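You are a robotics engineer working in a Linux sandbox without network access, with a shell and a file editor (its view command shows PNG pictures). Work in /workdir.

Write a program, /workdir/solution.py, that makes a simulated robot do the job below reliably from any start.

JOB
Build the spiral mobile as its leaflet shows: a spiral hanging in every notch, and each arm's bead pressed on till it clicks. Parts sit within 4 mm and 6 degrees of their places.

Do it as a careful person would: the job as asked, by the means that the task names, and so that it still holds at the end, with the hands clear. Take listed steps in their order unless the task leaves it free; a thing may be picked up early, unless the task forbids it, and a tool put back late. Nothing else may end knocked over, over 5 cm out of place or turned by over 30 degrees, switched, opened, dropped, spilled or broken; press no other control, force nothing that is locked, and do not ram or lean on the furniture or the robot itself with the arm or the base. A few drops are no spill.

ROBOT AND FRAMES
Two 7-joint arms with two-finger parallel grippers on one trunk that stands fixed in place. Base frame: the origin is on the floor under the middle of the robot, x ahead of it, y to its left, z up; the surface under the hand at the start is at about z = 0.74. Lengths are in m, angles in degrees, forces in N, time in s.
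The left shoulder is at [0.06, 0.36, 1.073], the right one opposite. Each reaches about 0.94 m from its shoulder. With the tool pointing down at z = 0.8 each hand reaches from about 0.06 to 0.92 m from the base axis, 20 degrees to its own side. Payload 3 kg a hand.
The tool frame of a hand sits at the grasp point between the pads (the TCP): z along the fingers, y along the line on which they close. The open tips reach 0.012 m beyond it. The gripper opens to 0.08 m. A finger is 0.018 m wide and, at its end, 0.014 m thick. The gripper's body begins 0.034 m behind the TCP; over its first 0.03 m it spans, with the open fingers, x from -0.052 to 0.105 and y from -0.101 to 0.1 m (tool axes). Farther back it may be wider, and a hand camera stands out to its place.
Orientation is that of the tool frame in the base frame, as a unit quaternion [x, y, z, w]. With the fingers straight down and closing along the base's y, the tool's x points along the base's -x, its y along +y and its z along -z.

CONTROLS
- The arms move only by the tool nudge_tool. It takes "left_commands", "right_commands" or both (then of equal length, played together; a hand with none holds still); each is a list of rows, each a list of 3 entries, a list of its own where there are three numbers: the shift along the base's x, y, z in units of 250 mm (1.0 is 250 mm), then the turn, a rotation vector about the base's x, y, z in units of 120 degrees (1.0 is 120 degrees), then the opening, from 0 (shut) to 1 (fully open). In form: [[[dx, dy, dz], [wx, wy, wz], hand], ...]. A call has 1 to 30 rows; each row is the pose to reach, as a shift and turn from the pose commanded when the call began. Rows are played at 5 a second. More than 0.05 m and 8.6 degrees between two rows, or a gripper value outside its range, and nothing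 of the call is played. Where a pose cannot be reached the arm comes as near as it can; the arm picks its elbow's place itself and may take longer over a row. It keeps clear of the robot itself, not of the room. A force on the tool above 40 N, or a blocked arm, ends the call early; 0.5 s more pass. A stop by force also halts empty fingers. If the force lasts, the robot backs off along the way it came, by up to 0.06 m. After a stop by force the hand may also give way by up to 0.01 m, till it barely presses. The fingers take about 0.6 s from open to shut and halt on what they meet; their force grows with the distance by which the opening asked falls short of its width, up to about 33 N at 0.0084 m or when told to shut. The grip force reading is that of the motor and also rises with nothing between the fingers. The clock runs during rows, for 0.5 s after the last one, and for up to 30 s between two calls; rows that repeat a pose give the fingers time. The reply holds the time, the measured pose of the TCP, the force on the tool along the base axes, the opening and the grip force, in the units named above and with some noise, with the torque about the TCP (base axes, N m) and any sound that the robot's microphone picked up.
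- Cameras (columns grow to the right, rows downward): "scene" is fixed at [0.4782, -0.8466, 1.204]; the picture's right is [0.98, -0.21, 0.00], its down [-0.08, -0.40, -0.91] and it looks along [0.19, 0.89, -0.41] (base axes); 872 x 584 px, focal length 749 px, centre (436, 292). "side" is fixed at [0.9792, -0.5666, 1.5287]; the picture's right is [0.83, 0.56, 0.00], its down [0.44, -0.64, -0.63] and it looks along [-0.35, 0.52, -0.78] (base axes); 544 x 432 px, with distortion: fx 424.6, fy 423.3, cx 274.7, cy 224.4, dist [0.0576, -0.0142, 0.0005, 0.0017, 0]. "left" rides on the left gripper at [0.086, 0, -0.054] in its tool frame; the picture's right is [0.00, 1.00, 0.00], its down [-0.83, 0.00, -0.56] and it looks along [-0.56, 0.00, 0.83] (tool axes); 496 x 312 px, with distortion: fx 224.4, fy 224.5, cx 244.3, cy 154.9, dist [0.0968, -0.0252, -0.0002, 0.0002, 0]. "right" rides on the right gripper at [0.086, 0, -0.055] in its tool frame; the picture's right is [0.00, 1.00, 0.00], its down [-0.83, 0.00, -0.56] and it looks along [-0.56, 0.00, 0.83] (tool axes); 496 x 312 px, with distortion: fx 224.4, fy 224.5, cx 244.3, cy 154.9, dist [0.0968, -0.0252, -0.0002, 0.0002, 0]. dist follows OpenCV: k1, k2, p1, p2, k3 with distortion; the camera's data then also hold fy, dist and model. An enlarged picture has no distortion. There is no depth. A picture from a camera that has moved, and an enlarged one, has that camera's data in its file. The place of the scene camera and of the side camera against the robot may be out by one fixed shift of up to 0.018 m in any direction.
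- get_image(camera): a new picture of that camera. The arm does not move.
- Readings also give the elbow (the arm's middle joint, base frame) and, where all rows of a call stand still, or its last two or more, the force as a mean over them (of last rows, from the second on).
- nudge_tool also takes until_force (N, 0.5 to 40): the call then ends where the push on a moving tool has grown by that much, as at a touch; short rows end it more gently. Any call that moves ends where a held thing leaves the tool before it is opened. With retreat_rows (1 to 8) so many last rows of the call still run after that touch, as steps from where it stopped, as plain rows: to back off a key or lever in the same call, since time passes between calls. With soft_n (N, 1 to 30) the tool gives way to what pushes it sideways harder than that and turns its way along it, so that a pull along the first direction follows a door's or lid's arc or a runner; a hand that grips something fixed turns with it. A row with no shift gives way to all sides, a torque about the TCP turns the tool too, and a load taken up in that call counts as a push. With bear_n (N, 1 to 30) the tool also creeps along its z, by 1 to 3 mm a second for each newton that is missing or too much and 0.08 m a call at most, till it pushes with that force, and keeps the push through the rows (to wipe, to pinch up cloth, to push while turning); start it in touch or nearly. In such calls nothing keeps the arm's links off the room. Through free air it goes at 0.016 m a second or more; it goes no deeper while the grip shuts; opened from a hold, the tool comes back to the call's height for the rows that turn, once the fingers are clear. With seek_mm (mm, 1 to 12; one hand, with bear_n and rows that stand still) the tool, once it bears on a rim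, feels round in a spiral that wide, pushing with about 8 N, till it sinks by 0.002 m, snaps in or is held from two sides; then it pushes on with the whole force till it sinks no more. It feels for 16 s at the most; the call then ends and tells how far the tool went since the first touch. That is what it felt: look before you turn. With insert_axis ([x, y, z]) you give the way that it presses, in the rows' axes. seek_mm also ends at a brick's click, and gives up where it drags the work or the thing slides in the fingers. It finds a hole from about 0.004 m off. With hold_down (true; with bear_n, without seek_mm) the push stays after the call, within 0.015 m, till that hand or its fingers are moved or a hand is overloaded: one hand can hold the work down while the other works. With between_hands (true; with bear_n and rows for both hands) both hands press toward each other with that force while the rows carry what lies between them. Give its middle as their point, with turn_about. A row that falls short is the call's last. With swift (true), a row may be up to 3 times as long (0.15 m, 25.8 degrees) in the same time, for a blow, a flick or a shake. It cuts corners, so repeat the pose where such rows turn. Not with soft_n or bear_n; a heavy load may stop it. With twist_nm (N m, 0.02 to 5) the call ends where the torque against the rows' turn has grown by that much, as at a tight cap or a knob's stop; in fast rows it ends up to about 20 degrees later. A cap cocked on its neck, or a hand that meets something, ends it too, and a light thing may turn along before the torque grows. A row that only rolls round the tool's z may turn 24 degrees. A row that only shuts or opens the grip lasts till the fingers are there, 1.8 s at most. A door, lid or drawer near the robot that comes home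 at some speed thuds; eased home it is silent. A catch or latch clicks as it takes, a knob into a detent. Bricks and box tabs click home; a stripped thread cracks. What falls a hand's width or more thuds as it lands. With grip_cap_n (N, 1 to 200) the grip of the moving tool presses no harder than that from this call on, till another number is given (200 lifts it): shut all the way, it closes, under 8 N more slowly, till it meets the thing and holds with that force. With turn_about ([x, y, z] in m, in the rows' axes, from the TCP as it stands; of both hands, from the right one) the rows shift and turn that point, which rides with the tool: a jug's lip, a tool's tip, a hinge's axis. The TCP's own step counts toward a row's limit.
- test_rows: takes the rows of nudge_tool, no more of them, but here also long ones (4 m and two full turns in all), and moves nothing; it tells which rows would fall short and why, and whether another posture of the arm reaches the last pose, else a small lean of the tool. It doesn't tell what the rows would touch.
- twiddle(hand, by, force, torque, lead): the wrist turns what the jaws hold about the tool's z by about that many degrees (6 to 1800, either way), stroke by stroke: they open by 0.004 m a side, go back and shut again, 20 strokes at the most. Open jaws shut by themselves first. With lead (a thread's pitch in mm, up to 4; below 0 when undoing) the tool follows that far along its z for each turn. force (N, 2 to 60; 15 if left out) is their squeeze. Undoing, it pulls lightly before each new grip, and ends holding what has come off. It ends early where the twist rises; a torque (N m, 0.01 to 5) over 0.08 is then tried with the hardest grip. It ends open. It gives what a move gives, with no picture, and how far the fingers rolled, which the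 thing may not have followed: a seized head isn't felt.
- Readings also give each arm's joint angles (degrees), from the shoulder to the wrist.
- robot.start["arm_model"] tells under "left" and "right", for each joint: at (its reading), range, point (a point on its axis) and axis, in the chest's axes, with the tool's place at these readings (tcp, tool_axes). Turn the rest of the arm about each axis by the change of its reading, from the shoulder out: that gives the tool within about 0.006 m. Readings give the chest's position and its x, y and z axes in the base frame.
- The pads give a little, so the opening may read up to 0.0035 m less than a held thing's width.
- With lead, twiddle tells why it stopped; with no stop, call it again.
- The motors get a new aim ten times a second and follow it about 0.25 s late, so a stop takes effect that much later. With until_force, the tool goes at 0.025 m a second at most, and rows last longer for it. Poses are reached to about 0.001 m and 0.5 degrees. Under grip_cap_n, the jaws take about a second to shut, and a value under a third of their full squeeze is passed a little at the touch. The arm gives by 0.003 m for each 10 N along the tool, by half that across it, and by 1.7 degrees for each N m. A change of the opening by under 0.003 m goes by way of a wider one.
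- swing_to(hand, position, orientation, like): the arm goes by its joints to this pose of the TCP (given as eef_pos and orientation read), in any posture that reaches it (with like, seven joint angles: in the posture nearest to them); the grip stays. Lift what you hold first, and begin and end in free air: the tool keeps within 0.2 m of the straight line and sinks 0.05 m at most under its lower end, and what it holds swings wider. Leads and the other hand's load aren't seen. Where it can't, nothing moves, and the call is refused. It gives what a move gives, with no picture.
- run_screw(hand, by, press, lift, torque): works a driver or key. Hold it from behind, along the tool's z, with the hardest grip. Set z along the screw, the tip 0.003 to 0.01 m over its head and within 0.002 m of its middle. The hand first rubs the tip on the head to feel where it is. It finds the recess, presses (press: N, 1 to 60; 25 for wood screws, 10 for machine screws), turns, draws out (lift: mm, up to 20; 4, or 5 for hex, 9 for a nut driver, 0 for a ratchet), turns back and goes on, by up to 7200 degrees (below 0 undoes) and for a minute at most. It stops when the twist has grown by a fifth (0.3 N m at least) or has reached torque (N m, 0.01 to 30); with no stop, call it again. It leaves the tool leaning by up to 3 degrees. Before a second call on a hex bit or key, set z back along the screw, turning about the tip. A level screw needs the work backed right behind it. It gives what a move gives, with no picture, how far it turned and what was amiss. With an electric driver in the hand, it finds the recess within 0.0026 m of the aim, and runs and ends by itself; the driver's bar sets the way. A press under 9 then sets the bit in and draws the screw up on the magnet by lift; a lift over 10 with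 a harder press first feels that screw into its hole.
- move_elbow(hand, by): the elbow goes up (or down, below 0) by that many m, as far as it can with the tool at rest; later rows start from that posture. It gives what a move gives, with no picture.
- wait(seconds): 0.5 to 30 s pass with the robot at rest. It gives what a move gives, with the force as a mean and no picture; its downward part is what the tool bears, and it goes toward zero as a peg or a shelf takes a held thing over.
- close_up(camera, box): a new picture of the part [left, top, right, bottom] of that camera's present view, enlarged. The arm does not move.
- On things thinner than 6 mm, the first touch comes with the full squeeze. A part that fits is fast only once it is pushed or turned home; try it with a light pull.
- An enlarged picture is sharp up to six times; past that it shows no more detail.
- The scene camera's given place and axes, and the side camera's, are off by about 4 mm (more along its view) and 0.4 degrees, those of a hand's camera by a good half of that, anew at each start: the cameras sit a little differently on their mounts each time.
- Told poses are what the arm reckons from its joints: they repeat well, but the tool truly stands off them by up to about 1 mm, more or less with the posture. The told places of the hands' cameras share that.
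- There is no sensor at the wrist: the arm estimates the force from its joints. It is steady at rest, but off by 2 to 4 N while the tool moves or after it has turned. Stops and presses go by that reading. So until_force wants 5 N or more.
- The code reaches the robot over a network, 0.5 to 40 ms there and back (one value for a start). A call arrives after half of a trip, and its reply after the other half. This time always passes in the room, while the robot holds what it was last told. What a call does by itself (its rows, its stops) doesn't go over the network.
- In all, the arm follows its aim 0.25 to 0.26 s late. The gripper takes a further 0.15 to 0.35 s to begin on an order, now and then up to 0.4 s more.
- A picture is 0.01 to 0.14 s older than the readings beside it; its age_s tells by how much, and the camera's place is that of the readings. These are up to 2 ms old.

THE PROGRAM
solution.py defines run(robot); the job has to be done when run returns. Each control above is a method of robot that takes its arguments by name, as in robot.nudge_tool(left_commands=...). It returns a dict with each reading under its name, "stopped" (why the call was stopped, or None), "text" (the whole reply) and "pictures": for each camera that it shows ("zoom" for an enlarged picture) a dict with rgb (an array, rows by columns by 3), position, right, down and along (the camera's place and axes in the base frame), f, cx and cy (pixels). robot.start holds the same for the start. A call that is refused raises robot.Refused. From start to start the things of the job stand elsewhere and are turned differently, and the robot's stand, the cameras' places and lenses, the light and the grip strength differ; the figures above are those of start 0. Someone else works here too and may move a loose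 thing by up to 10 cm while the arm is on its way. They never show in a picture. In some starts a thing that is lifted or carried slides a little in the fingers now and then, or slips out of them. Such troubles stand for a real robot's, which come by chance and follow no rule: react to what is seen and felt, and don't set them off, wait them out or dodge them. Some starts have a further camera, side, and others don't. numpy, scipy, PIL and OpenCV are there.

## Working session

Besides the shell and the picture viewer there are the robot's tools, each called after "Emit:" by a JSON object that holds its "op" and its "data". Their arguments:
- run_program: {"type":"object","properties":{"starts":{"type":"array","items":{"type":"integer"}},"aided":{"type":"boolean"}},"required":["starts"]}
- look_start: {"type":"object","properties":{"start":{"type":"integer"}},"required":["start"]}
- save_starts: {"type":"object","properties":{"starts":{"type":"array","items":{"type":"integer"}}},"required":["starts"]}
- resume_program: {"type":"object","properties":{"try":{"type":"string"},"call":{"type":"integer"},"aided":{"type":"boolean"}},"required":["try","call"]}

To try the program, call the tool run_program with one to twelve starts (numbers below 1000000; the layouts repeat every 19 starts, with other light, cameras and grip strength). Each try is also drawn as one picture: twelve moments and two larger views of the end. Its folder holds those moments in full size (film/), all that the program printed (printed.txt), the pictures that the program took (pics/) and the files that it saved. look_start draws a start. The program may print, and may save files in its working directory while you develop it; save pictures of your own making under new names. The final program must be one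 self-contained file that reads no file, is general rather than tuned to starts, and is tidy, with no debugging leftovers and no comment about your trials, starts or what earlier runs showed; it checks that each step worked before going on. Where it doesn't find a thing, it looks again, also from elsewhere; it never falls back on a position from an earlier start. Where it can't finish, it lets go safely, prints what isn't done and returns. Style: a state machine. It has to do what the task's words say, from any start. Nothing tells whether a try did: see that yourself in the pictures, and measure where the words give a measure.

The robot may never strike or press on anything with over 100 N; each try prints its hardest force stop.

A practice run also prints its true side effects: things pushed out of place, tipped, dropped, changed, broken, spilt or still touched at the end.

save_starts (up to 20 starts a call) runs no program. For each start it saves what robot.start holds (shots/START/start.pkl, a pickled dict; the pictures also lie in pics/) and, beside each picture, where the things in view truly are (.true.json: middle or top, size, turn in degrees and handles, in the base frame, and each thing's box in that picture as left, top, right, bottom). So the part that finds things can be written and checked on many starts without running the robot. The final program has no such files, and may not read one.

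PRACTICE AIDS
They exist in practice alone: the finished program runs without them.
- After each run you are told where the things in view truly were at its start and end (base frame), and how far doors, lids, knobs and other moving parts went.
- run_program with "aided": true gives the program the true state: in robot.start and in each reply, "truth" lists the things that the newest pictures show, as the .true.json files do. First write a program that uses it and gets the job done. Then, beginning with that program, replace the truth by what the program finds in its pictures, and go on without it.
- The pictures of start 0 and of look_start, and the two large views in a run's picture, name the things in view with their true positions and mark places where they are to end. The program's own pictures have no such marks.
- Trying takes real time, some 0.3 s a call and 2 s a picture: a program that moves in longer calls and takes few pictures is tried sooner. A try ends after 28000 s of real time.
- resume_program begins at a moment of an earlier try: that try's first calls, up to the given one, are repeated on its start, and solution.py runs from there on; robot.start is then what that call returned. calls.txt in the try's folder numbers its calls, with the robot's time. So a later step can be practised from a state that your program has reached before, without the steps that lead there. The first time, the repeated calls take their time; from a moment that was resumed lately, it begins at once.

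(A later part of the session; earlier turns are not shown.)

```bash
cd /workdir; cat src/c_shapes.py src/d_find.py
```

```text
# ---------------------------------------------------------------- outlines of the parts
# Each takes the camera's place in the part's own frame. The frames:
#   foot: at the socket's mouth, z up            post: in the middle, z along it
#   hub: in the middle, z up                     arm: at the pin's tip, x to the blunt end
#   spiral: in the ring, x away from the coil    bead: in the middle, z away from its hole
#   leaflet: middle of its lower edge, x into the card's back, y along that edge

TINTS = {"orange": (0.9, -0.25, -0.65), "yellow": (0.55, 0.45, -1.0), "green": (-0.5, 1.0, -0.5),
         "blue": (-0.9, -0.1, 1.0), "purple": (0.3, -1.0, 0.7)}
CARD_HALF, CARD_HIGH, CARD_UP = 0.21, 0.315, np.array([0.5, 0.0, 0.866])
PAD_LINES = np.array([[[8.83, 9.79, -4.3], [8.73, 9.84, 7.2], [0, -1, 0]],
                      [[8.30, 8.40, -5.3], [-7.50, 8.37, -5.38], [0, -1, 0]],
                      [[-8.58, 1.50, -5.05], [-8.65, 7.50, -5.18], [1, 0, 0]],
                      [[7.44, 1.50, 11.27], [7.58, 8.00, 11.36], [-1, 0, -1]],
                      [[-8.97, 0.36, -4.3], [-8.97, 0.29, 0.7], [0, 1, 0]]]) / 1000


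def pad_outline(x, view):
    """The edges of the dark finger pads, as a camera sees them that sits off its told place by x."""
    at = view.pose * Pose().stepped(x).inverse() * view.pose.inverse() * view.tool
    rows = []
    for mirror in ([1, 1, 1], [1, -1, 1]):
        for a, b, inward in PAD_LINES:
            rows.append(line_edge(at((a + Y * 0.04) * mirror), at((b + Y * 0.04) * mirror),
                                  at.R @ unit(inward * mirror), DARK, 14))
    return np.vstack(rows)


def socket_outline(eye):
    half = SOCKET / 2
    sides = [(heading(a), heading(a + 90)) for a in (0, 90, 180, 270)]
    return np.vstack([line_edge(half * (d - 0.8 * t), half * (d + 0.8 * t), -d, DARK, 12) for d, t in sides])


def post_outline(eye):
    return box_edge(POST / 2, eye, DARK_WOOD, 0.005)


def hub_outline(eye):
    return box_edge(HUB / 2 - 0.0002, eye, LIGHT_WOOD, 0.004, 0.003)


def bore_outline(eye, face):
    """The mouth of the hub's bore in the face that looks along this direction."""
    points, along, out = circle(face * HUB[0] / 2 + Z * BORE_UP, np.cross(Z, face), Z, BORE_R, np.arange(0, 360, 10))
    return edge(points, along, -out, DARK - 0.5 * WARM, eye @ face > HUB[0] / 2)


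def arm_outline(eye, upto=ARM_LEN):
    """The sides of an arm's wood and the borders of its dark notches."""
    up = unit(eye * [0, 1, 1])
    side = np.cross(X, up)
    borders = [n + s * NOTCH_W / 2 for n in NOTCH.values() for s in (-1, 1)]
    rows = []
    for a, b, count in zip([PIN_LEN - 0.001] + borders[1::2], borders[::2] + [upto], (8, 12, 12)):
        rows.append(tube_edge(spaced(X * (a + 0.002), X * (b - 0.002), count), X, ARM_R, eye, LIGHT_WOOD))
    for x, into in zip(borders, (X, -X, X, -X)):
        points, along, _ = circle(X * x, up, side, NOTCH_R, np.linspace(-45, 45, 9))
        shoulder = circle(X * x - into * 0.002, up, side, ARM_R, np.linspace(-35, 35, 9))[0]
        grazing = into @ unit(X * x - eye) > 0.89
        rows.append(edge(shoulder if grazing else points, along, into, DARK))
    return np.vstack(rows)


def ring_outline(eye):
    points, along, _ = circle(np.zeros(3), X, Y, RING_R, np.arange(-150, 151, 7.5))
    return tube_edge(points, along, RING_TUBE, eye, LIGHT_WOOD)


def bead_outline(eye, colour):
    far = norm(eye)
    u = unit(np.cross(eye, [0.3, 0.5, 0.1]))
    points, along, out = circle(eye * (BEAD_R / far) ** 2, u, unit(np.cross(eye, u)),
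                                BEAD_R * np.sqrt(1 - (BEAD_R / far) ** 2), np.arange(0, 360, 7.5))
    return edge(points, along, -out, TINTS[colour], points[:, 2] > -BEAD_LIES + 0.001)


def leaflet_outline(eye):
    """The lines of the leaflet's printed grid."""
    rows = [line_edge(Y * y + CARD_UP * 0.012, Y * y + CARD_UP * 0.19, Y, DARK, 20) for y in (-0.201, -0.067, 0.067, 0.201)]
    rows += [line_edge(CARD_UP * up - Y * 0.2, CARD_UP * up + Y * 0.2, CARD_UP, DARK, 30) for up in (0.011, 0.098, 0.186)]
    return np.vstack(rows)


# ---------------------------------------------------------------- finding things in a picture

HUES = {"orange": (10, 38, 0.85), "yellow": (45, 70, 0.75), "green": (90, 150, 0.3),
        "blue": (-170, -130, 0.55), "purple": (-110, -55, 0.35)}


class Thing:
    def __init__(self, kind, pose, colour=None, merit=1.0):
        self.kind, self.pose, self.colour, self.merit = kind, pose, colour, merit

    @property
    def name(self):
        return f"{self.colour} {self.kind}" if self.colour else self.kind

    @property
    def middle(self):
        return self.pose(X * {"arm": ARM_LEN / 2, "spiral": -0.0565}.get(self.kind, 0.0))


def table_colour(view):
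    """The commonest near-grey colour of the table under the camera."""
    grid = corners(np.arange(0.45, 0.8, 0.005), view.pose.p[1] * 0.6 + np.arange(-0.2, 0.2, 0.005), (TABLE,))
    colours = view.sample(view.project(grid[view.shows(grid)])[None])[0] + 1
    chroma, centre = np.log(colours / colours.mean(1, keepdims=True)), np.zeros(3)
    for width in (0.25, 0.15, 0.08, 0.05, 0.03):
        distance = np.linalg.norm(chroma - centre, axis=1)
        near = distance <= max(width, np.percentile(distance, 10))
        centre = np.median(chroma[near], 0)
    return np.exp(centre) * np.percentile(colours[near].mean(1), 60)


class Classes:
    """Masks of the parts' colours in a view whose table is balanced to a grey of 128."""

    def __init__(self, view):
        self.view = view
        rgb = cv2.GaussianBlur(view.rgb, (0, 0), 0.7) + 2
        r, g, b = np.log(rgb).transpose(2, 0, 1)
        a, c = r - (g + b) / 2, 0.866 * (g - b)
        hue, self.chroma, self.value = np.degrees(np.arctan2(c, a)), np.hypot(a, c), rgb.max(2) / 128
        self.open = view.finger_mask() == 0
        self.colour = {name: (hue > lo) & (hue < hi) & (self.chroma > least) & self.open
                       for name, (lo, hi, least) in HUES.items()}
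        wood = (hue > 15) & (hue < 52) & (self.chroma > 0.22) & (self.chroma < 0.85) & self.open
        lighter = (hue - 35) / 8 + (self.value - 0.78) / 0.15
        self.light, self.dark = wood & (lighter > 0), wood & (lighter <= 0)
        self.grey = (self.chroma < 0.2) & self.open
        self.rim = cv2.dilate(np.pad(~self.open[1:-1, 1:-1], 1, constant_values=True).astype(np.uint8), np.ones((3, 3))) > 0

    def share(self, mask, points):
        """The share of the seen ones among these points that lie in the mask."""
        seen = points[self.view.shows(points, 1)]
        at = np.rint(self.view.project(seen)).astype(int)
        return float(mask[at[:, 1], at[:, 0]].mean()) if len(seen) else 0.0

    def blobs(self, mask, height, close=0, thin=0):
        """Each whole patch of the mask, laid on the level plane: middle, long direction, length, width, area."""
        mask = mask.astype(np.uint8)
        for size, operation in ((close, cv2.MORPH_CLOSE), (thin, cv2.MORPH_OPEN)):
            if size:
                mask = cv2.morphologyEx(mask, operation, cv2.getStructuringElement(cv2.MORPH_ELLIPSE, (size, size)))
        labels = cv2.connectedComponents(mask)[1]
        for k, box in enumerate(ndimage.find_objects(labels), 1):
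            rows, columns = np.nonzero(labels[box] == k)
            pixels = np.c_[columns + box[1].start, rows + box[0].start]
            if len(pixels) < 10 or self.rim[pixels[:, 1], pixels[:, 0]].any():
                continue
            points = self.view.on_level(pixels, height)
            cell = np.abs(np.cross(self.view.on_level(pixels + [1, 0], height) - points,
                                   self.view.on_level(pixels + [0, 1], height) - points)[:, 2])
            middle = np.average(points, 0, cell)
            spread, axes = np.linalg.eigh(np.cov((points - middle)[:, :2].T, aweights=cell))
            width, length = np.sqrt(12 * np.maximum(spread, 0))
            if norm(middle - self.view.pose.p) < 0.7:
                yield middle, np.r_[axes[:, 1], 0], length, width, cell.sum()


def around(centre, radius, count=24):
    return circle(centre, X, Y, radius, np.arange(count) * 360 / count)[0]


def find_feet(classes):
    view, top = classes.view, TABLE + FOOT_H
    size = int(view.f * 0.04 / (view.pose.p[2] - top)) | 1
    level = cv2.morphologyEx(classes.value, cv2.MORPH_CLOSE, np.ones((size, size)))
    for middle, _, length, width, _ in classes.blobs((classes.value < 0.66 * level) & classes.grey, top):
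        if 0.011 < width and length < 0.028 and classes.share(classes.grey, around(middle, 0.045)) > 0.9:
            fits = [fit_pose(socket_outline, flat(middle, yaw), (0.002, 0.002, 0), (0, 0, 12), [view]) for yaw in (0, 45)]
            pose, support = max(fits, key=lambda found: found[1])
            greys = [view.sample(view.project(around(pose.p, r, 48))[None]).mean(2)[0] for r in (0.025, 0.04, 0.058)]
            low, high = np.percentile(greys, (8, 92))
            if support > 0.7 and low > 0.72 * high and high < 135:
                yield Thing("foot", pose, merit=support)


def lying(middle, along):
    """The pose of a lying post."""
    return Pose(middle, np.c_[Z, np.cross(along, Z), along])


def find_posts(classes):
    for middle, along, length, width, area in classes.blobs(classes.dark, TABLE + POST[0] / 2, 3, 3):
        if 0.155 < length < 0.22 and 0.012 < width < 0.042 and area > 0.8 * length * width:
            pose, support = fit_pose(post_outline, lying(middle, along), (0, 0.003, 0.004), (2, 0, 0), [classes.view])
            if support > 0.5:
                yield Thing("post", pose, merit=support)


def find_hubs(classes, height=TABLE + HUB[2] / 2):
    size = int(classes.view.f * 0.016 / (classes.view.pose.p[2] - height)) | 1
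    sides = cv2.dilate(classes.light.astype(np.uint8), np.ones((size, size))) > 0
    for middle, _, length, width, area in classes.blobs(classes.light, height + 0.01, 3, size):
        if 0.04 < width and length < 0.125 and area > 0.8 * length * width:
            fits = [fit_pose(hub_outline, flat([*middle[:2], height], yaw), (0.007, 0.007, 0), (0, 0, 10), [classes.view])
                    for yaw in (0, 30, 60)]
            pose, support = max(fits, key=lambda found: found[1])
            if support > 0.5 and classes.share(classes.light, around(pose(Z * HUB[2] / 2), 0.02)) > 0.85:
                yield Thing("hub", pose, merit=support)


def find_arms(classes, height=TABLE + ARM_LIES):
    view, found = classes.view, []
    offsets = np.arange(0.001, ARM_LEN + 0.012, 0.002)
    wood = (offsets > PIN_LEN) & (offsets < ARM_LEN)
    notch = np.min([np.abs(offsets - n) for n in NOTCH.values()], 0) < NOTCH_W / 2
    pattern = np.where(notch, -2.0, np.where(wood, 1.0, -1.0))
    for middle, along, length, width, _ in classes.blobs(classes.light, height):
        if not (0.022 < length < 0.13 and width < 0.016 and length > 2.2 * width):
            continue
        if any(norm(np.cross(middle - arm.pose.p, arm.pose.R[:, 0])) < 0.008 and norm(middle - arm.middle) < 0.07 for arm in found):
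            continue
        guesses = [flat(middle - heading(yaw) * back, yaw) for back in np.arange(0.01, 0.112, 0.002)
                   for yaw in azimuth_of(along) + np.array([-4, 0, 4, 176, 180, 184])]
        points = np.array([guess(np.outer(offsets, X)) for guess in guesses])
        match = view.sample(view.project(points), classes.light.astype(np.float32)) @ pattern / np.sum(pattern > 0)
        if match.max() > 0.55 and view.shows(points[np.argmax(match)]).all():
            guess = guesses[np.argmax(match)] * Pose(X * ARM_LEN / 2)
            pose, support = fit_pose(about_middle(arm_outline), guess, (0.002, 0.002, 0), (0, 0, 2), [view])
            if support > 0.6:
                found.append(Thing("arm", pose * Pose(-X * ARM_LEN / 2), merit=support * match.max()))
    return found


def about_middle(outline):
    """An arm's outline in a frame at its middle."""
    def moved(eye):
        rows = outline(eye + X * ARM_LEN / 2)
        rows[:, 0] -= ARM_LEN / 2
        return rows
    return moved


def find_spirals(classes):
    for colour, mask in classes.colour.items():
        for middle, along, length, width, area in classes.blobs(mask, TABLE + COIL_R, 3):
            if not (0.085 < length < 0.145 and 0.018 < width < 0.05 and area > 0.7 * length * width):
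                continue
            found = []
            for end in (along, -along):
                guess = flat(middle + end * 0.077, azimuth_of(end))
                pose, support = fit_pose(ring_outline, guess, (0.004, 0.003, 0), 0, [classes.view])
                pose = flat(pose.p, azimuth_of(pose.p - middle))
                cord = classes.share(mask, spaced(pose(-X * 0.016), pose(-X * 0.026), 8))
                if support > 0.45 and classes.share(classes.light, around(pose.p, RING_R)) > 0.25:
                    found.append(Thing("spiral", pose, colour, support * (1 + cord) / 2))
            if found:
                yield max(found, key=lambda thing: thing.merit)


def find_beads(classes):
    for colour in COLOURS:
        for middle, _, length, width, _ in classes.blobs(classes.colour[colour], TABLE + BEAD_LIES, 3):
            if 0.011 < width < 0.025 and length < 0.036 and classes.share(classes.grey, around(middle, 0.022)) > 0.6:
                pose, support = fit_pose(lambda eye: bead_outline(eye, colour), Pose(middle), (0.002, 0.002, 0), 0, [classes.view])
                if support > 0.4:
                    yield Thing("bead", pose, colour, support)


def find_leaflets(classes):
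    """The leaflet, by its printed row of beads and then by its grid."""
    row = CARD_UP * 0.0893
    dots = {colour: [b[0] for b in classes.blobs(classes.colour[colour], TABLE + row[2]) if b[2] < 0.035]
            for colour in ("purple", "blue", "green")}
    for purple in dots["purple"]:
        for green in dots["green"]:
            if abs(norm(purple - green) - 0.081) < 0.007 and any(norm(b - (purple + 2 * green) / 3) < 0.006 for b in dots["blue"]):
                guess = flat(purple, azimuth_of(purple - green) - 90) * Pose(-row - Y * 0.1603)
                pose, support = fit_pose(leaflet_outline, guess, (0.003, 0.003, 0), (0, 0, 2), [classes.view])
                if support > 0.2:
                    yield Thing("leaflet", pose, merit=support)


FINDERS = {"foot": find_feet, "post": find_posts, "hub": find_hubs, "arm": find_arms, "spiral": find_spirals,
           "bead": find_beads, "leaflet": find_leaflets}


def behind_leaflet(leaflet, point, eye):
    """Whether the leaflet stands between the eye and the point."""
    a, b = leaflet.pose.inverse()([eye, point])
    normal = np.cross(CARD_UP, Y)
    if (a @ normal) * (b @ normal) > 0:
        return False
    hit = a + (b - a) * (a @ normal) / ((a - b) @ normal)
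    return abs(hit[1]) < CARD_HALF + 0.005 and hit @ CARD_UP < CARD_HIGH
```

```bash
cd /workdir; cat src/e_plan.py; cat dev/lib.py dev/shots.py dev/base.py dev/mk.sh dev/last.sh
```

```text
# ---------------------------------------------------------------- reach and clearance

class Chain:
    """The joints of one arm, from the robot's own model."""

    def __init__(self, model, chest):
        self.at, self.limits = np.array(model["at"]), np.array(model["range"])
        self.points, self.axes = chest(model["point"]), unit(model["axis"]) @ chest.R.T
        self.tool = chest * Pose(model["tcp"], np.array(model["tool_axes"]).T)
        self.shoulder = self.points[0]

    def forward(self, q):
        """The tool's pose, and a point and the axis of each joint."""
        R, p, points, axes = np.eye(3), np.zeros(3), np.empty((7, 3)), np.empty((7, 3))
        for k in range(7):
            points[k], axes[k] = R @ self.points[k] + p, R @ self.axes[k]
            R = R @ turn(self.axes[k] * (q[k] - self.at[k]))
            p = points[k] - R @ self.points[k]
        return Pose(p, R) * self.tool, points, axes

    def margin(self, q):
        """How many degrees a posture keeps from the joints' limits and from a stretched elbow."""
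        return min(np.min(q - self.limits[:, 0]), np.min(self.limits[:, 1] - q), q[3] - 40)

    def solve(self, goal, q, settle=0):
        """The posture near q that reaches the goal, or None. Settling steps ease it away from the limits."""
        middle, half = self.limits.mean(1), np.ptp(self.limits, axis=1) / 2
        for k in range(settle + 25):
            tool, points, axes = self.forward(q)
            error = np.r_[goal.p - tool.p, 0.3 * np.radians(turn_of(goal.R @ tool.R.T))]
            if k >= settle and norm(error) < 3e-4:
                return q if self.margin(q) > 6 else None
            J = np.vstack([np.cross(axes, tool.p - points).T, 0.3 * axes.T])
            inverse = J.T @ np.linalg.inv(J @ J.T + 2e-4 * np.eye(6))
            ease = -(k < settle) * (0.3 * ((q - middle) / half) ** 7 + 0.003 * np.eye(7)[2] * q[2])
            step = inverse @ error + ease - inverse @ (J @ ease)
            q = np.clip(q + np.degrees(step) * min(1, 0.35 / (np.abs(step).max() + 1e-9)), *self.limits.T)
        return None

    def posture(self, goal, *then):
        """A posture for the goal, elbow up, from which the further poses are reached too; or None."""
        flange = goal(-Z * 0.207) - self.shoulder
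        if norm(flange) > 0.8:
            return None
        best, best_merit = None, -1e9
        for twist, bend in ((0, 55), (-100, 70), (100, 70)):
            q = np.array([azimuth_of(flange) * self.axes[0, 2], 20, 0, 110, twist, bend, 0.0])
            tool, _, axes = self.forward(q)
            q[6] = np.clip(wrap(turn_of(goal.R @ tool.R.T) @ axes[6] + 45) - 45, *(self.limits[6] + [10, -10]))
            path = [self.solve(goal, q, 14)]
            for pose in then:
                path.append(None if path[-1] is None else self.solve(pose, path[-1]))
            if path[-1] is not None:
                merit = min(min(self.margin(q), 30, np.hypot(q[5], 0.3 * q[4])) for q in path) - abs(path[0][2]) / 10
                if merit > best_merit:
                    best, best_merit = path[0], merit
            if best_merit > 12 or (twist == 0 and goal.R[2, 2] < -0.95):
                break
        return best


def block(xs, ys, zs, pitch=0.0):
    low, high = np.sort([xs, ys, zs], axis=1).T
    return (low + high) / 2, (high - low) / 2, turn(Y * pitch)


HAND_BLOCKS = [block((-0.023, 0.023), (-0.101, 0.101), (-0.050, -0.034)),
               block((-0.031, 0.031), (-0.103, 0.103), (-0.105, -0.050)),
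               block((-0.053, 0.0), (-0.04, 0.04), (-0.104, -0.062)),
               block((0.083, 0.103), (-0.013, 0.013), (-0.078, -0.050), -45),
               block((0.027, 0.088), (-0.007, 0.007), (-0.0925, -0.0805), -26)]
WRIST = np.array([[0, 0, -0.135, 0.055], [0, 0, -0.185, 0.062], [0, 0, -0.235, 0.060]])


def finger_blocks(opening):
    steps = (((0.0, 0.0145), (-0.007, 0.012)), ((0.007, 0.021), (-0.021, -0.007)), ((0.007, 0.027), (-0.034, -0.021)))
    return [block((-0.0095, 0.0095), side * (opening / 2 + np.array(ys)), zs) for ys, zs in steps for side in (1, -1)]


def balls(points, radius):
    points = np.atleast_2d(points)
    return np.c_[points, np.full(len(points), radius)]


def carried(pose, body):
    return np.c_[pose(body[:, :3]), body[:, 3]]


def gap_between(a, b):
    if not len(a) or not len(b):
        return 1.0
    return float(np.min(np.linalg.norm(a[:, None, :3] - b[:, :3], axis=2) - a[:, 3:] - b[:, 3]))


def hand_gap(tool, opening, obstacles):
    """The least distance from a hand, with its camera and wrist, to the obstacles' balls and the table."""
    local = carried(tool.inverse(), obstacles)
    local = local[np.linalg.norm(local[:, :3] + Z * 0.1, axis=1) < 0.3]
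    gap = gap_between(WRIST, local)
    for middle, half, R in HAND_BLOCKS:
        gap = min(gap, tool(middle)[2] - np.abs(tool.R[2] @ R) @ half - TABLE)
    if len(local):
        for middle, half, R in HAND_BLOCKS + finger_blocks(opening):
            outside = np.maximum(np.abs((local[:, :3] - middle) @ R) - half, 0)
            gap = min(gap, np.min(np.linalg.norm(outside, axis=1) - local[:, 3]))
    return gap


def forearm_gap(joints, obstacles):
    forearm = balls(np.linspace(joints[4], joints[3], 6), 0.072)
    return min(gap_between(forearm, obstacles), joints[4, 2] - 0.072 - TABLE)


SIGNS = corners((-1, 0, 1), (-1, 0, 1), (-1, 0, 1))
BODIES = {
    "foot": np.vstack([balls(around(-Z * 0.008, r, n), 0.008) for r, n in ((0.063, 40), (0.04, 16))]
                      + [balls(around(-Z * 0.022, 0.063, 40), 0.008)]),
    "post": balls(np.linspace(-Z * 0.08, Z * 0.08, 17), 0.0115),
    "hub": np.vstack([balls(SIGNS * (HUB / 2 - 0.006), 0.007), balls(np.zeros(3), 0.022)]),
    "arm": balls(np.linspace(X * 0.003, X * 0.117, 20), 0.0045),
    "spiral": np.vstack([balls(np.linspace(-X * (COIL_FROM + 0.012), -X * (COIL_TO - 0.012), 9), COIL_R + 0.0005),
                         balls(around(np.zeros(3), RING_R, 10), 0.004)]),
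    "bead": balls(np.zeros(3), BEAD_R),
    "leaflet": balls(np.array([Y * y + CARD_UP * up + X * 0.008 for y in np.linspace(-0.2, 0.2, 21)
                               for up in np.linspace(0.005, CARD_HIGH - 0.01, 16)]), 0.011),
}


def body_of(things):
    return np.vstack([np.zeros((0, 4))] + [carried(thing.pose, BODIES[thing.kind]) for thing in things])


class Mobile:
    """What is built so far. Arm k sticks out of the hub's face at the hub's yaw + 90 k degrees."""

    def __init__(self, foot):
        self.foot, self.post, self.hub = foot, None, None
        self.arms, self.spirals, self.beads = set(), set(), set()

    @staticmethod
    def finished(place, yaw=180.0):
        mobile = Mobile(flat([*place[:2], TABLE + FOOT_H], yaw))
        mobile.post = mobile.seat_of_post()
        mobile.hub = mobile.seat_of_hub()
        mobile.arms = mobile.beads = set(range(4))
        mobile.spirals = {(k, notch) for k in range(4) for notch in NOTCH}
        return mobile

    def seat_of_post(self):
        return self.foot * Pose(Z * (POST[2] / 2 - SOCKET_DEPTH))

    def seat_of_hub(self):
        return self.post * Pose(Z * (POST[2] / 2 - HUB_DEPTH + HUB[2] / 2))

    def seat_of_arm(self, k, droop=0.0):
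        bottom = Pose(X * (HUB[0] / 2 - BORE_DEPTH) + Z * BORE_UP, turn(Y * droop))
        return self.hub * flat((0, 0, 0), 90 * k) * bottom * flat(X * ARM_LEN, 180)

    def arm(self, k):
        return self.seat_of_arm(k, 2.5)

    def parts(self):
        parts = [Thing(kind, pose) for kind, pose in (("foot", self.foot), ("post", self.post), ("hub", self.hub)) if pose]
        parts += [Thing("arm", self.arm(k)) for k in self.arms]
        parts += [Thing("spiral", hanging(self.arm(k), NOTCH[notch])) for k, notch in self.spirals]
        return parts + [Thing("bead", bead_seat(self.arm(k))) for k in self.beads]


def hanging(arm, along, drop=RING_R - RING_TUBE - NOTCH_R):
    """The pose of a spiral whose ring is around the arm, so far from its tip and so far under its axis."""
    inward = heading(arm.yaw)
    return Pose(arm(X * along) - Z * drop, np.c_[Z, np.cross(-inward, Z), -inward])


def bead_seat(arm):
    return arm * Pose(X * (PIN_LEN - BEAD_LIES), np.c_[Z, Y, -X])


def grasps(thing, for_use):
    """Ways to take a lying part, best first, as (tool pose, openings): to build it in, or merely to move it."""
    pose, yaw, ways = thing.pose, thing.pose.yaw, []

    def add(point, azimuths, tilts, ahead, openings, cost=0.0, rise=0.0):
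        for azimuth in azimuths:
            for tilt in tilts:
                tips = 0.0125 * np.cos(np.radians(tilt)) + 0.008 * abs(np.sin(np.radians(tilt)))
                place = [*point[:2], max(point[2] + rise, TABLE + tips + 0.001)]
                effort = cost + abs(tilt - tilts[0]) / 10 + abs(wrap(azimuth)) / 150
                ways.append((effort, Pose(place, lean(azimuth, tilt, ahead)), openings))

    if thing.kind == "post":
        for along in (pose.R[:, 2], -pose.R[:, 2]):
            for shift in (0.0, -0.015, 0.015, -0.03):
                if for_use:
                    add(pose.p + along * shift, [azimuth_of(along)], (35, 28, 20), True, (0.04, 0.03), abs(shift) * 60)
                else:
                    add(pose.p + along * shift, [azimuth_of(along)], (0, 10, 18), False, (0.04, 0.03), abs(shift) * 60)
    elif thing.kind == "hub":
        for ahead in (False, True):
            add(pose.p, yaw + np.arange(0, 360, 90), (0, 8, 15, 22), ahead, (0.078, 0.068), 1.0 * ahead, 0.009)
    elif thing.kind == "arm":
        add(pose(X * 0.0505), [yaw], (15, 8, 0, 20), False, (0.024, 0.018), rise=0.0025)
        if not for_use:
            add(pose(X * 0.0505), [yaw + 180], (0, 15), False, (0.024, 0.018), 1.0, 0.0025)
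    elif thing.kind == "spiral":
        if for_use:
            add(pose(-X * 0.045), [yaw], (0, 5, 10), True, (0.046, 0.038))
        for back in () if for_use else (0.07, 0.09, 0.11):
            for ahead in (True, False):
                add(pose(-X * back), [yaw, yaw + 180], (0, 10, 20, 28), ahead, (0.046, 0.038), back * 20 + 0.5 * (not ahead))
    else:
        add(pose.p, np.arange(0, 360, 30), (0,), True, (0.04, 0.03))
        add(pose.p, np.arange(0, 360, 30), (0, 8, 15), False, (0.04, 0.03), 0.3)
        if not for_use:
            add(pose.p, np.arange(-60, 61, 30), (22, 30), True, (0.04, 0.03), 2.5)
    return [way[1:] for way in sorted(ways, key=lambda way: way[0])]


HOVER = 0.085


class Grasp:
    def __init__(self, hand, tool, opening, posture, gap):
        self.hand, self.tool, self.opening, self.posture, self.gap = hand, tool, opening, posture, gap


def check_grasp(chain, hand, tool, openings, obstacles, least=0.002):
    """The grasp with its clearance, if the hand gets there straight from above; else None."""
    gaps = [hand_gap(tool, opening, obstacles) for opening in openings]
    opening = openings[0] if gaps[0] > min(0.005, max(gaps) - 0.001) else openings[-1]
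    gap = gaps[openings.index(opening)]
    for height in np.arange(0.02, HOVER + 0.1, 0.02):
        if gap < least:
            return None
        gap = min(gap, hand_gap(tool.shifted(Z * height), opening, obstacles))
    q = chain.posture(tool.shifted(Z * HOVER), tool)
    if q is None or gap < least:
        return None
    gap = min(gap, forearm_gap(chain.forward(chain.solve(tool, q))[1], obstacles))
    return Grasp(hand, tool, opening, q, gap) if gap >= least else None


def best_grasp(chain, hand, thing, for_use, obstacles, accept=lambda tool: True):
    """The first grasp with ample clearance, or else the clearest one."""
    best = None
    for tool, openings in grasps(thing, for_use):
        grasp = check_grasp(chain, hand, tool, openings, obstacles, best.gap + 0.002 if best else 0.002)
        if grasp and accept(tool):
            best = grasp
            if best.gap > 0.006:
                break
    return best


class Floor:
    """A map of where the table is bare, apart from the mobile's own parts."""
    CELL, LOW = 0.005, np.array([0.3, -0.7])

    def __init__(self):
        self.grid = corners(0.3 + self.CELL * np.arange(150), -0.7 + self.CELL * np.arange(280), (TABLE,))
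        self.bare = np.zeros(len(self.grid), bool)
        self.distance = None

    def add(self, classes):
        seen = classes.view.shows(self.grid, 2) & (np.linalg.norm(self.grid - classes.view.pose.p, axis=1) < 0.6)
        at = np.rint(classes.view.project(self.grid[seen])).astype(int)
        self.bare[seen] |= (classes.grey & (classes.value > 0.4))[at[:, 1], at[:, 0]]

    def finish(self, things, foot, leaflet):
        bare = self.bare.copy()
        for x, y, z, radius in body_of([thing for thing in things if thing.pose.p[2] < TABLE + ARM_LIES - 0.002 or thing.kind == "hub"]):
            bare |= np.hypot(self.grid[:, 0] - x, self.grid[:, 1] - y) < radius + 0.008 + 0.6 * (z - TABLE)
        bare |= np.linalg.norm((self.grid - foot.p)[:, :2], axis=1) < FOOT_R
        if leaflet:
            local = leaflet.pose.inverse()(self.grid)
            bare &= (local[:, 0] < 0) | (np.abs(local[:, 1]) > CARD_HALF)
        bare = ndimage.binary_closing(bare.reshape(150, 280), np.ones((2, 2)))
        self.distance = ndimage.distance_transform_edt(np.pad(bare, 1))[1:-1, 1:-1] * self.CELL

    def room(self, points):
        """The distance from these points to the table's edge or to the nearest foreign thing."""
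        at = (np.asarray(points)[..., :2] - self.LOW) / self.CELL
        return ndimage.map_coordinates(self.distance, np.moveaxis(np.atleast_2d(at), -1, 0), order=1)


def off_path(points, a, b):
    """The level distances of points from the straight way between a and b."""
    points, a, way = np.atleast_2d(points)[:, :2], a[:2], (b - a)[:2]
    share = np.clip((points - a) @ way / (way @ way + 1e-9), 0, 1)
    return np.linalg.norm(points - a - np.outer(share, way), axis=1)


def in_the_way(thing, start, place):
    """Whether a part lies where the foot is drawn along, or too near the mobile to be picked up later."""
    body = body_of([thing])
    if np.min(off_path(body, start, place) - body[:, 3]) < FOOT_R + 0.008:
        return True
    return norm((thing.middle - place)[:2]) < {"bead": 0.17, "hub": 0.125}.get(thing.kind, 0.0)


def choose_place(chains, floor, things, foot, leaflet):
    """Where the mobile is best built: in reach, over the table, and clear of the parts that are still to be picked."""
    best, best_cost = foot.p, np.inf
    others = [thing for thing in things if thing.kind != "post"]
    for place in corners(np.arange(0.57, 0.78, 0.01), np.arange(-0.22, 0.16, 0.01), (foot.p[2],)):
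        if norm((place - chains["right"].shoulder)[:2]) > 0.755:
            continue
        room = floor.room(np.linspace(foot.p, place, 12))
        if room.min() < min(FOOT_R + 0.005, room[0] - 0.003) or room[-1] < FOOT_R + 0.015:
            continue
        cost = 3 * norm(place - foot.p) + 2 * np.mean(floor.room(place - np.outer(np.arange(0.12, 0.19, 0.01), X)) < 0.01)
        if leaflet:
            cost += 100 * max(0, 0.13 + leaflet.pose.inverse()(place)[0])
        for thing in others:
            cost += in_the_way(thing, foot.p, place) * {"bead": 0.5, "hub": 0.7}.get(thing.kind, 20)
            if thing.kind in ("spiral", "arm"):
                grip, wanted = (thing.pose(-X * 0.045), 0.25) if thing.kind == "spiral" else (thing.pose(X * 0.05), 0.19)
                cost += (max(0, wanted - norm((grip - place)[:2])) / 0.04) ** 2
        if cost < best_cost:
            best, best_cost = place, cost
    return best


import glob,pickle,sys,os,json
_src=''.join(open(f).read() for f in sorted(glob.glob('/workdir/src/*.py')))
open('/tmp/all_src.py','w').write(_src)
exec(compile(_src,'/tmp/all_src.py','exec'))
np.set_printoptions(precision=4,suppress=True,linewidth=200)
def draw(view,rows=None,scale=1,gamma=0.7,text=None,mask=False):
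    im=np.clip(view.rgb/np.percentile(view.rgb,99.5),0,1)**gamma*255
    im=im.astype('u1')[...,::-1].copy()
    if mask:
        cs,_=cv2.findContours(view.finger_mask(),cv2.RETR_LIST,cv2.CHAIN_APPROX_NONE); cv2.drawContours(im,cs,-1,(255,255,0),1)
    im=cv2.resize(im,None,fx=scale,fy=scale,interpolation=cv2.INTER_CUBIC if scale>=1 else cv2.INTER_AREA)
    if rows is not None:
        for r,col in zip(rows if isinstance(rows,list) else [rows],((0,255,0),(0,0,255),(255,0,0),(255,0,255))):
            if r.shape[1]>3: r=r[(r[:,15]>0)]
            r=r[view.shows(r[:,:3])]
            for u in view.project(r[:,:3]): cv2.circle(im,tuple(int(a) for a in ((u+0.5)*scale-0.5)*16),14,col,-1,cv2.LINE_AA,4)
    if text: cv2.putText(im,text,(3,13),0,0.45,(0,0,0),3); cv2.putText(im,text,(3,13),0,0.45,(0,255,255),1)
    return im
def sheet(ims,cols,path='/tmp/m.png'):
    h=max(i.shape[0] for i in ims); w=max(i.shape[1] for i in ims); out=[]
    for i in ims:
        c=np.zeros((h,w,3),'u1'); c[:i.shape[0],:i.shape[1]]=i; out.append(c)
    while len(out)%cols: out.append(np.zeros((h,w,3),'u1'))
    cv2.imwrite(path,np.vstack([np.hstack(out[i:i+cols]) for i in range(0,len(out),cols)]))
def undist(c):
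    K=np.array([[c['f'],0,c['cx']],[0,c.get('fy',c['f']),c['cy']],[0,0,1]]); K2=K.copy(); K2[1,1]=K2[0,0]=c['f']*1.0
    d=dict(c); d['rgb']=cv2.undistort(c['rgb'],K,np.array(c['dist'],float),None,K2); return d
def shot(s):
    st=pickle.load(open(f'/workdir/shots/{s}/start.pkl','rb')); out={}
    for h in HANDS:
        out[h]=dict(undist(st['pictures'][h]),tcp=np.array(st[h+'_eef_pos']),R=Rotation.from_quat(st[h+'_orientation']).as_matrix())
    T=[]
    for f in glob.glob(f'/workdir/shots/{s}/pics/*.true.json'):
        for t in json.load(open(f))['things']:
            if not any(t['name']==u['name'] and t['centre']==u['centre'] for u in T): T.append(t)
    return out,T
def mkview(c,**k): return View(c,tool=Pose(c['tcp'],c['R']),opening=c.get('o',0.08),**k)
import numpy as np, cv2, time, pickle
from scipy.spatial.transform import Rotation as Rot
np.set_printoptions(precision=4, suppress=True, linewidth=200)
X,Y,Z=np.eye(3)
def rot(axis,deg): return Rot.from_rotvec(np.radians(deg)*np.asarray(axis,float)/np.linalg.norm(axis)).as_matrix()
DOWN=np.diag([-1.,1,-1])
FLIP=np.diag([1.,-1,-1])
def ori(az,tilt,flip=False):
    "tool leaning by tilt from straight down toward azimuth az"
    return rot(Z,az)@rot(Y,-tilt)@(FLIP if flip else DOWN)
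def log(*a):
    with open('log.txt','a') as f: print(*a,file=f)
class B:
    def __init__(s,robot):
        s.r=robot; s.last=robot.start; s.open={h:robot.start[h+'_opening']/0.08 for h in('left','right')}; s.n=0; s.truth=[]; s.cams={}
        s.open={h:min(1,max(0,v)) for h,v in s.open.items()}
        for h in s.open:
            if robot.start[h+'_grip_force']>5: s.open[h]=0
    def call(s,name,**k):
        r=getattr(s.r,name)(**k); s.n+=1
        if 'left_eef_pos' in r: s.last=r
        if 'truth' in r: s.truth=r['truth']
        return r
    def pos(s,h): return np.array(s.last[h+'_eef_pos'])
    def R(s,h): return Rot.from_quat(s.last[h+'_orientation']).as_matrix()
    def show(s,h,tag=''):
        r=s.last
        extra=[l for l in r['text'].split('\n') if not l.startswith(('left_','right_','time','chest','left joints','right joints','stops so','stopped in'))]
        log(f"[{s.n}] {tag} t={r['time']} {h} p={r[h+'_eef_pos']} F={r[h+'_force']} M={r[h+'_moment']} o={r[h+'_opening']} g={r[h+'_grip_force']} q={r[h+'_joint angles']} {(r['stopped'] or '')[:75]} {extra or ''}")
    def move(s,h,p=None,R=None,o=None,step=0.04,astep=8,via=None,hold=0,**k):
        p0,R0=s.pos(h),s.R(h)
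        p=p0 if p is None else np.array(p,float); R=R0 if R is None else R
        if o is not None: s.open[h]=o/0.08
        w=Rot.from_matrix(R@R0.T).as_rotvec()
        n=max(1,int(np.ceil(max(np.linalg.norm(p-p0)/step,np.degrees(np.linalg.norm(w))/astep))))
        done=0
        while done<n:
            m=min(30-hold,n-done)
            rows=[[list((p-p0)*(i+1)/n/0.25),list(np.degrees(w)*(i+1)/n/120),s.open[h]] for i in range(m)]
            if done+m==n: rows+= [rows[-1]]*hold
            r=s.call('nudge_tool',**{h+'_commands':rows},**k)
            done+=m
            if r['stopped']: break
        return r
    def grip(s,h,o,**k):
        s.open[h]=o/0.08
        return s.call('nudge_tool',**{h+'_commands':[[[0,0,0],[0,0,0],s.open[h]]]*3},**k)
    def pic(s,cam,name=None):
        return s.call('get_image',camera=cam)['pictures'][cam]
    def zoom(s,cam,box): return s.call('close_up',camera=cam,box=[float(b) for b in box])['pictures']['zoom']
    def camera(s,cam):
        if cam not in s.cams:
            c=s.pic(cam); s.cams[cam]=(c,s.pos(cam),s.R(cam)) if cam in('left','right') else (c,0,0)
        c,p0,R0=s.cams[cam]; c=dict(c)
        if cam in('left','right'):
            D=s.R(cam)@R0.T
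            c['position']=s.pos(cam)+D@(c['position']-p0)
            for k in('right','down','along'): c[k]=D@c[k]
        return c
    def zoom_at(s,cam,P,k=6):
        c=s.camera(cam); d=np.array(P)-c['position']; H,W=c['rgb'].shape[:2]
        u=c['cx']+c['f']*d@c['right']/(d@c['along']); v=c['cy']+c['f']*d@c['down']/(d@c['along'])
        w,h=W/k/2,H/k/2
        u=np.clip(u,w,W-w); v=np.clip(v,h,H-h)
        return s.zoom(cam,[u-w,v-h,u+w,v+h])
    def thing(s,name):
        return [t for t in s.truth if t['name']==name]

    def tr(s,*names):
        for t in s.truth:
            if any(n in t['name'] for n in names): log('    ',t['name'],t['centre'],t['yaw'],t['tilt'],t['foot_top_z'])
    def roll(s,h,deg):
        n=int(np.ceil(abs(deg)/20)); z=s.R(h)[:,2]
        return s.call('nudge_tool',**{h+'_commands':[[[0,0,0],list(z*deg*(i+1)/n/120),s.open[h]] for i in range(n)]})
    def still(s,h,n=3,**k):
        return s.call('nudge_tool',**{h+'_commands':[[[0,0,0],[0,0,0],s.open[h]]]*n},**k)
def dirn(a): return np.array([np.cos(np.radians(a)),np.sin(np.radians(a)),0])
def wrap(a,m=360): return (a+m/2)%m-m/2
#!/bin/bash
cd /workdir; cat "$@" > solution.py; python3 -m py_compile solution.py
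#!/bin/bash
ls -d /workdir/runs/*/ | tail -1
```

```bash
cd /workdir; cat solution.py | tail -80; ls runs/016_start3 runs/017_start3; cat runs/016_start3/log.txt | cut -c1-330 | tail -40; cat dev/maps.py dev/simplan.py
```

```text
        n=max(1,int(np.ceil(max(np.linalg.norm(p-p0)/step,np.degrees(np.linalg.norm(w))/astep))))
        done=0
        while done<n:
            m=min(30-hold,n-done)
            rows=[[list((p-p0)*(i+1)/n/0.25),list(np.degrees(w)*(i+1)/n/120),s.open[h]] for i in range(m)]
            if done+m==n: rows+= [rows[-1]]*hold
            r=s.call('nudge_tool',**{h+'_commands':rows},**k)
            done+=m
            if r['stopped']: break
        return r
    def grip(s,h,o,**k):
        s.open[h]=o/0.08
        return s.call('nudge_tool',**{h+'_commands':[[[0,0,0],[0,0,0],s.open[h]]]*3},**k)
    def pic(s,cam,name=None):
        return s.call('get_image',camera=cam)['pictures'][cam]
    def zoom(s,cam,box): return s.call('close_up',camera=cam,box=[float(b) for b in box])['pictures']['zoom']
    def camera(s,cam):
        if cam not in s.cams:
            c=s.pic(cam); s.cams[cam]=(c,s.pos(cam),s.R(cam)) if cam in('left','right') else (c,0,0)
        c,p0,R0=s.cams[cam]; c=dict(c)
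        if cam in('left','right'):
            D=s.R(cam)@R0.T
            c['position']=s.pos(cam)+D@(c['position']-p0)
            for k in('right','down','along'): c[k]=D@c[k]
        return c
    def zoom_at(s,cam,P,k=6):
        c=s.camera(cam); d=np.array(P)-c['position']; H,W=c['rgb'].shape[:2]
        u=c['cx']+c['f']*d@c['right']/(d@c['along']); v=c['cy']+c['f']*d@c['down']/(d@c['along'])
        w,h=W/k/2,H/k/2
        u=np.clip(u,w,W-w); v=np.clip(v,h,H-h)
        return s.zoom(cam,[u-w,v-h,u+w,v+h])
    def thing(s,name):
        return [t for t in s.truth if t['name']==name]

    def tr(s,*names):
        for t in s.truth:
            if any(n in t['name'] for n in names): log('    ',t['name'],t['centre'],t['yaw'],t['tilt'],t['foot_top_z'])
    def roll(s,h,deg):
        n=int(np.ceil(abs(deg)/20)); z=s.R(h)[:,2]
        return s.call('nudge_tool',**{h+'_commands':[[[0,0,0],list(z*deg*(i+1)/n/120),s.open[h]] for i in range(n)]})
    def still(s,h,n=3,**k):
        return s.call('nudge_tool',**{h+'_commands':[[[0,0,0],[0,0,0],s.open[h]]]*n},**k)
def dirn(a): return np.array([np.cos(np.radians(a)),np.sin(np.radians(a)),0])
def wrap(a,m=360): return (a+m/2)%m-m/2
def run(robot):
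    b=B(robot); P={}
    def keep(k,h,p): P[k]=dict(p,tcp=b.pos(h),R=b.R(h),o=b.last[h+'_opening'],hand=h)
    for h,sg in(('left',1),('right',-1)):
        b.move(h,[0.50,sg*0.33,1.10],ori(0,-10))
    for h in('left','right'):
        for o in(0.08,0.04):
            b.grip(h,o); b.call('wait',seconds=0.5)
            for sg in(-1,1): keep(f'f_{h}_{o}_{sg}',h,b.zoom_at(h,b.pos(h)+b.R(h)@[0.004,sg*(o/2+0.005),-0.003],4))
        b.grip(h,0.08)
    W=[0,0,496,312]
    for h,sg in(('left',1),('right',-1)):
        keep(f's_{h}_0',h,b.zoom(h,W)); keep(f'r_{h}_0',h,b.pic(h))
        b.move(h,[0.68,sg*0.30,1.06],ori(0,-5)); keep(f's_{h}_1',h,b.zoom(h,W))
        b.move(h,[0.66,sg*0.04,1.06],ori(-sg*10,0)); keep(f's_{h}_2',h,b.zoom(h,W)); b.show(h)
        b.move(h,[0.50,sg*0.04,1.08],ori(0,-10)); keep(f's_{h}_3',h,b.zoom(h,W))
        b.move(h,[0.40,sg*0.36,1.08],ori(0,0))
    b.pic('scene'); f=np.array(b.thing('mobile foot')[0]['centre']); f[2]=0.77
    pickle.dump(P,open('P.pkl','wb'))
    if f[0]<0.66:
      for h,sg in(('left',1),('right',-1)):
        for i,(az,t,d) in enumerate([(0,0,.1),(0,-20,.2),(60,0,.1),(-60,0,.1),(-sg*120,0,.12),(-sg*180,0,.1),(-sg*180,-25,.15),(-sg*90,0,.2),(0,20,.1),(sg*45,-15,.07)]):
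            R=ori(az,t); p=f+[0,0,d]+R@[0.02,0,0]
            if abs(az)==180: b.move(h,None,ori(-sg*150,0))
            if i==8: b.move(h,f+[0,0,.15],ori(-sg*45,0))
            b.move(h,p,R); keep(f'h_{h}_{i}',h,b.zoom_at(h,f,5))
        b.move(h,f+[-0.1,0,0.25],ori(0,0)); b.move(h,[0.40,sg*0.36,1.08],ori(0,0))
      from scipy.spatial.transform import Rotation
      h='left'
      for p,R,q in(([0.45,0.28,1.0],ori(0,0,True),[5,0,5,140,0,50,-170]),([0.42,0.0,0.93],ori(5,90,True),[25,18,28,144,-128,82,-21]),([0.45,0.28,1.0],ori(0,0,True),[5,0,5,140,0,50,-170])):
        b.call('swing_to',hand=h,position=p,orientation=list(Rot.from_matrix(R).as_quat()),like=q); b.show(h,'swing')
      b.move(h,[0.55,0.05,0.9],ori(0,0,True)); b.grip(h,0.04)
      b.move(h,[0.45,0.07,0.77]); b.move(h,[0.45,0.07,0.74],step=0.001,until_force=5); b.show(h,'table')
      b.move(h,[0.45,0.07,0.77],ori(0,30,True)); b.move(h,[0.45,0.07,0.74],step=0.001,until_force=5); b.show(h,'table30')
      b.move(h,[0.45,0.07,0.9])
    pickle.dump(P,open('P.pkl','wb'))
runs/016_start3:
P.pkl
calls.txt
film
film.png
log.txt
pics
printed.txt
solution.py

runs/017_start3:
P.pkl
calls.txt
film
film.png
log.txt
pics
printed.txt
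solution.py
     mobile arm [0.514, 0.015, 0.931] -81.0 93 [0.922, 0.939]
     end bead [0.454, 0.004, 0.928] 98.0 92 [0.913, 0.942]
[18]  t=198.3 right p=[0.4508, 0.004, 0.9262] F=[-12.4, -4.8, 0.7] M=[-0.12, -0.12, 0.42] o=0.0189 g=39.2 q=[84.0, 18.7, -24.8, 145.5, -127.5, 73.9, -9.1]  
    L [15.2, 4.5, 8.8]
     mobile arm [0.515, 0.015, 0.931] -81.0 93 [0.922, 0.939]
     end bead [0.456, 0.005, 0.927] 97.0 93 [0.913, 0.942]
[20]  t=199.8 right p=[0.4526, 0.0039, 0.9253] F=[-16.0, -5.6, 0.9] M=[-0.22, 0.0, 0.45] o=0.0189 g=39.0 q=[83.7, 18.9, -24.8, 145.3, -128.0, 73.9, -8.5]  
    L [17.8, 4.3, 8.5]
     mobile arm [0.516, 0.016, 0.93] -81.0 94 [0.922, 0.939]
     end bead [0.457, 0.005, 0.926] 97.0 94 [0.912, 0.941]
time: 199.8
left_eef_pos: [0.584, 0.0282, 0.9528]
left_orientation: [0.996, 0.093, 0.006, 0.001]
left_force: [17.8, 4.3, 8.5]
left_mean force: [17.73, 4.27, 8.33]
left_moment: [0.2, -0.39, 0.03]
left_opening: 0.0555
left_grip_force: 39.6
left_joint angles: [39.2, 19.7, -7.2, 110.6, 2.8, 49.3, -138.7]
left_elbow: [0.2092, 0.252, 1.343]
right_eef_pos: [0.4526, 0.0039, 0.9253]
right_orientation: [0.699, 0.063, 0.71, -0.066]
right_force: [-16.0, -5.6, 0.9]
right_mean force: [-15.86, -5.49, 0.95]
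right_moment: [-0.22, 0.0, 0.45]
right_opening: 0.0189
right_grip_force: 39.0
right_joint angles: [83.7, 18.9, -24.8, 145.3, -128.0, 73.9, -8.5]
right_elbow: [0.1128, -0.1911, 1.348]
right joints allow a turn about the tool's z of: [130.0, -230.0]
chest position: [-0.0001, -0.0, 1.0729]
chest axes: [[1.0, 0.0, 0.0], [0.0, 1.0, 0.0], [0.0, 0.0, 1.0]]
stops so far: 1, the hardest at 40 N ['stopped', 'text', 'time', 'left_eef_pos', 'left_orientation', 'left_force', 'left_mean force', 'left_moment', 'left_opening', 'left_grip_force', 'left_joint angles', 'left_elbow', 'right_eef_pos', 'right_orientation', 'right_force', 'right_mean force', 'right_moment', 'right_opening', 'righ
     mobile hub [0.578, 0.025, 0.926] -170.0 0 [0.904, 0.948]
     mobile arm [0.51, 0.013, 0.931] -80.0 92 [0.924, 0.939]
     end bead [0.451, 0.003, 0.929] 98.0 92 [0.915, 0.943]
     mobile hub [0.577, 0.025, 0.926] -170.0 2 [0.903, 0.949]
     mobile arm [0.509, 0.013, 0.929] -81.0 94 [0.92, 0.939]
     mobile spiral [0.523, 0.015, 0.865] -78.0 2 [0.79, 0.94]
     end bead [0.45, 0.002, 0.925] 96.0 94 [0.91, 0.939]
def mapimg(things,edge=None,text='',extra=(),sc=330):
    im=np.full((int(.72*sc),int(1.1*sc),3),235,'u1'); px=lambda p:(int((.58-p[1])*sc),int((1.08-p[0])*sc))
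    C={'orange':(0,120,255),'yellow':(0,210,230),'green':(0,160,0),'blue':(220,80,0),'purple':(160,0,130)}
    for x in np.arange(.4,1.05,.1): cv2.line(im,px((x,.6)),px((x,-.6)),(215,215,215),1)
    for y in np.arange(-.5,.55,.1): cv2.line(im,px((.3,y)),px((1.1,y)),(215,215,215) if abs(y)>.01 else (170,170,170),1)
    for sg in(1,-1): cv2.circle(im,px((.06,.36*sg)),int(.775*sc),(150,150,255),1)
    if edge: cv2.line(im,px((edge,.6)),px((edge,-.6)),(0,0,0),1)
    for t in things:
        P=t.pose
        if t.kind=='foot': cv2.circle(im,px(P.p),int(.07*sc),(120,120,120),-1)
        if t.kind=='post': cv2.line(im,px(P(Z*.089)),px(P(-Z*.089)),(30,50,90),int(.018*sc))
        if t.kind=='hub': cv2.fillConvexPoly(im,np.array([px(P(.0396*heading(a))) for a in(45,135,225,315)]),(110,170,210))
        if t.kind=='arm': cv2.line(im,px(P.p),px(P(X*.121)),(60,110,160),2)
        if t.kind=='spiral': cv2.line(im,px(P(-X*.04)),px(P(-X*.12)),C[t.colour],int(.028*sc)); cv2.circle(im,px(P.p),int(.015*sc),(60,110,160),1)
        if t.kind=='bead': cv2.circle(im,px(P.p),int(.012*sc),C[t.colour],-1)
        if t.kind=='leaflet': cv2.polylines(im,[np.array([px(P(q)) for q in((0,.21,0),(0,-.21,0),(.15,-.21,0),(.15,.21,0))])],True,(0,0,0),1)
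    for p,r,col in extra: cv2.circle(im,px(p),int(r*sc),col,1)
    cv2.putText(im,text,(3,14),0,.5,(0,0,0),1); im[:,-1]=0; im[-1]=0
    return im
def layout(s):
    L=pickle.load(open('/workdir/dev/layouts.pkl','rb'))[s]
    return [Thing(k,Pose(p,R),c) for k,p,R,c in L['things']],L['edge']
exec(open('/workdir/dev/lib.py').read()); exec(open('/workdir/dev/maps.py').read())
import time
st=pickle.load(open('/workdir/shots/0/start.pkl','rb'))
chains={h:Chain(st['arm_model'][h],Pose(st['chest position'],np.array(st['chest axes']).T)) for h in HANDS}
if __name__=='__main__':
    L,R=chains['left'],chains['right']
    for P in ([.58,-.15],[.58,.1],[.68,-.15],[.68,.05],[.75,-.1]):
        for t in(75,90,100):
            t0=time.time(); a=Pose([P[0]-.19,P[1],.9],lean(0,t,True)); b=Pose([P[0]-.06,P[1],.875],a.R); q=L.posture(a,b)
            print(P,t,q if q is None else (q.round(0),L.solve(b,q).round(0),L.forward(q)[1][3:5].round(2).tolist()),round(time.time()-t0,2))
    for P in ([.58,.06],[.66,.14],[.82,-.03]):
        for az in(-45,-20,0,25,50,75):
            a=Pose([*P,.88],lean(az,55)); q=R.posture(a,a.shifted(-Z*.045),Pose([.66,-.08,.835],a.R)); print(P,az,q if q is None else q.round(0))
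    for p,az,t,ah in(([.6,-.2,.76],0,35,True),([.8,-.1,.76],0,35,True),([.5,.15,.76],20,0,True),([.8,-.3,.76],0,0,False)):
        C=L if p[1]>0 else R; print(p,C.posture(Pose(p,lean(az,t,ah))))
```

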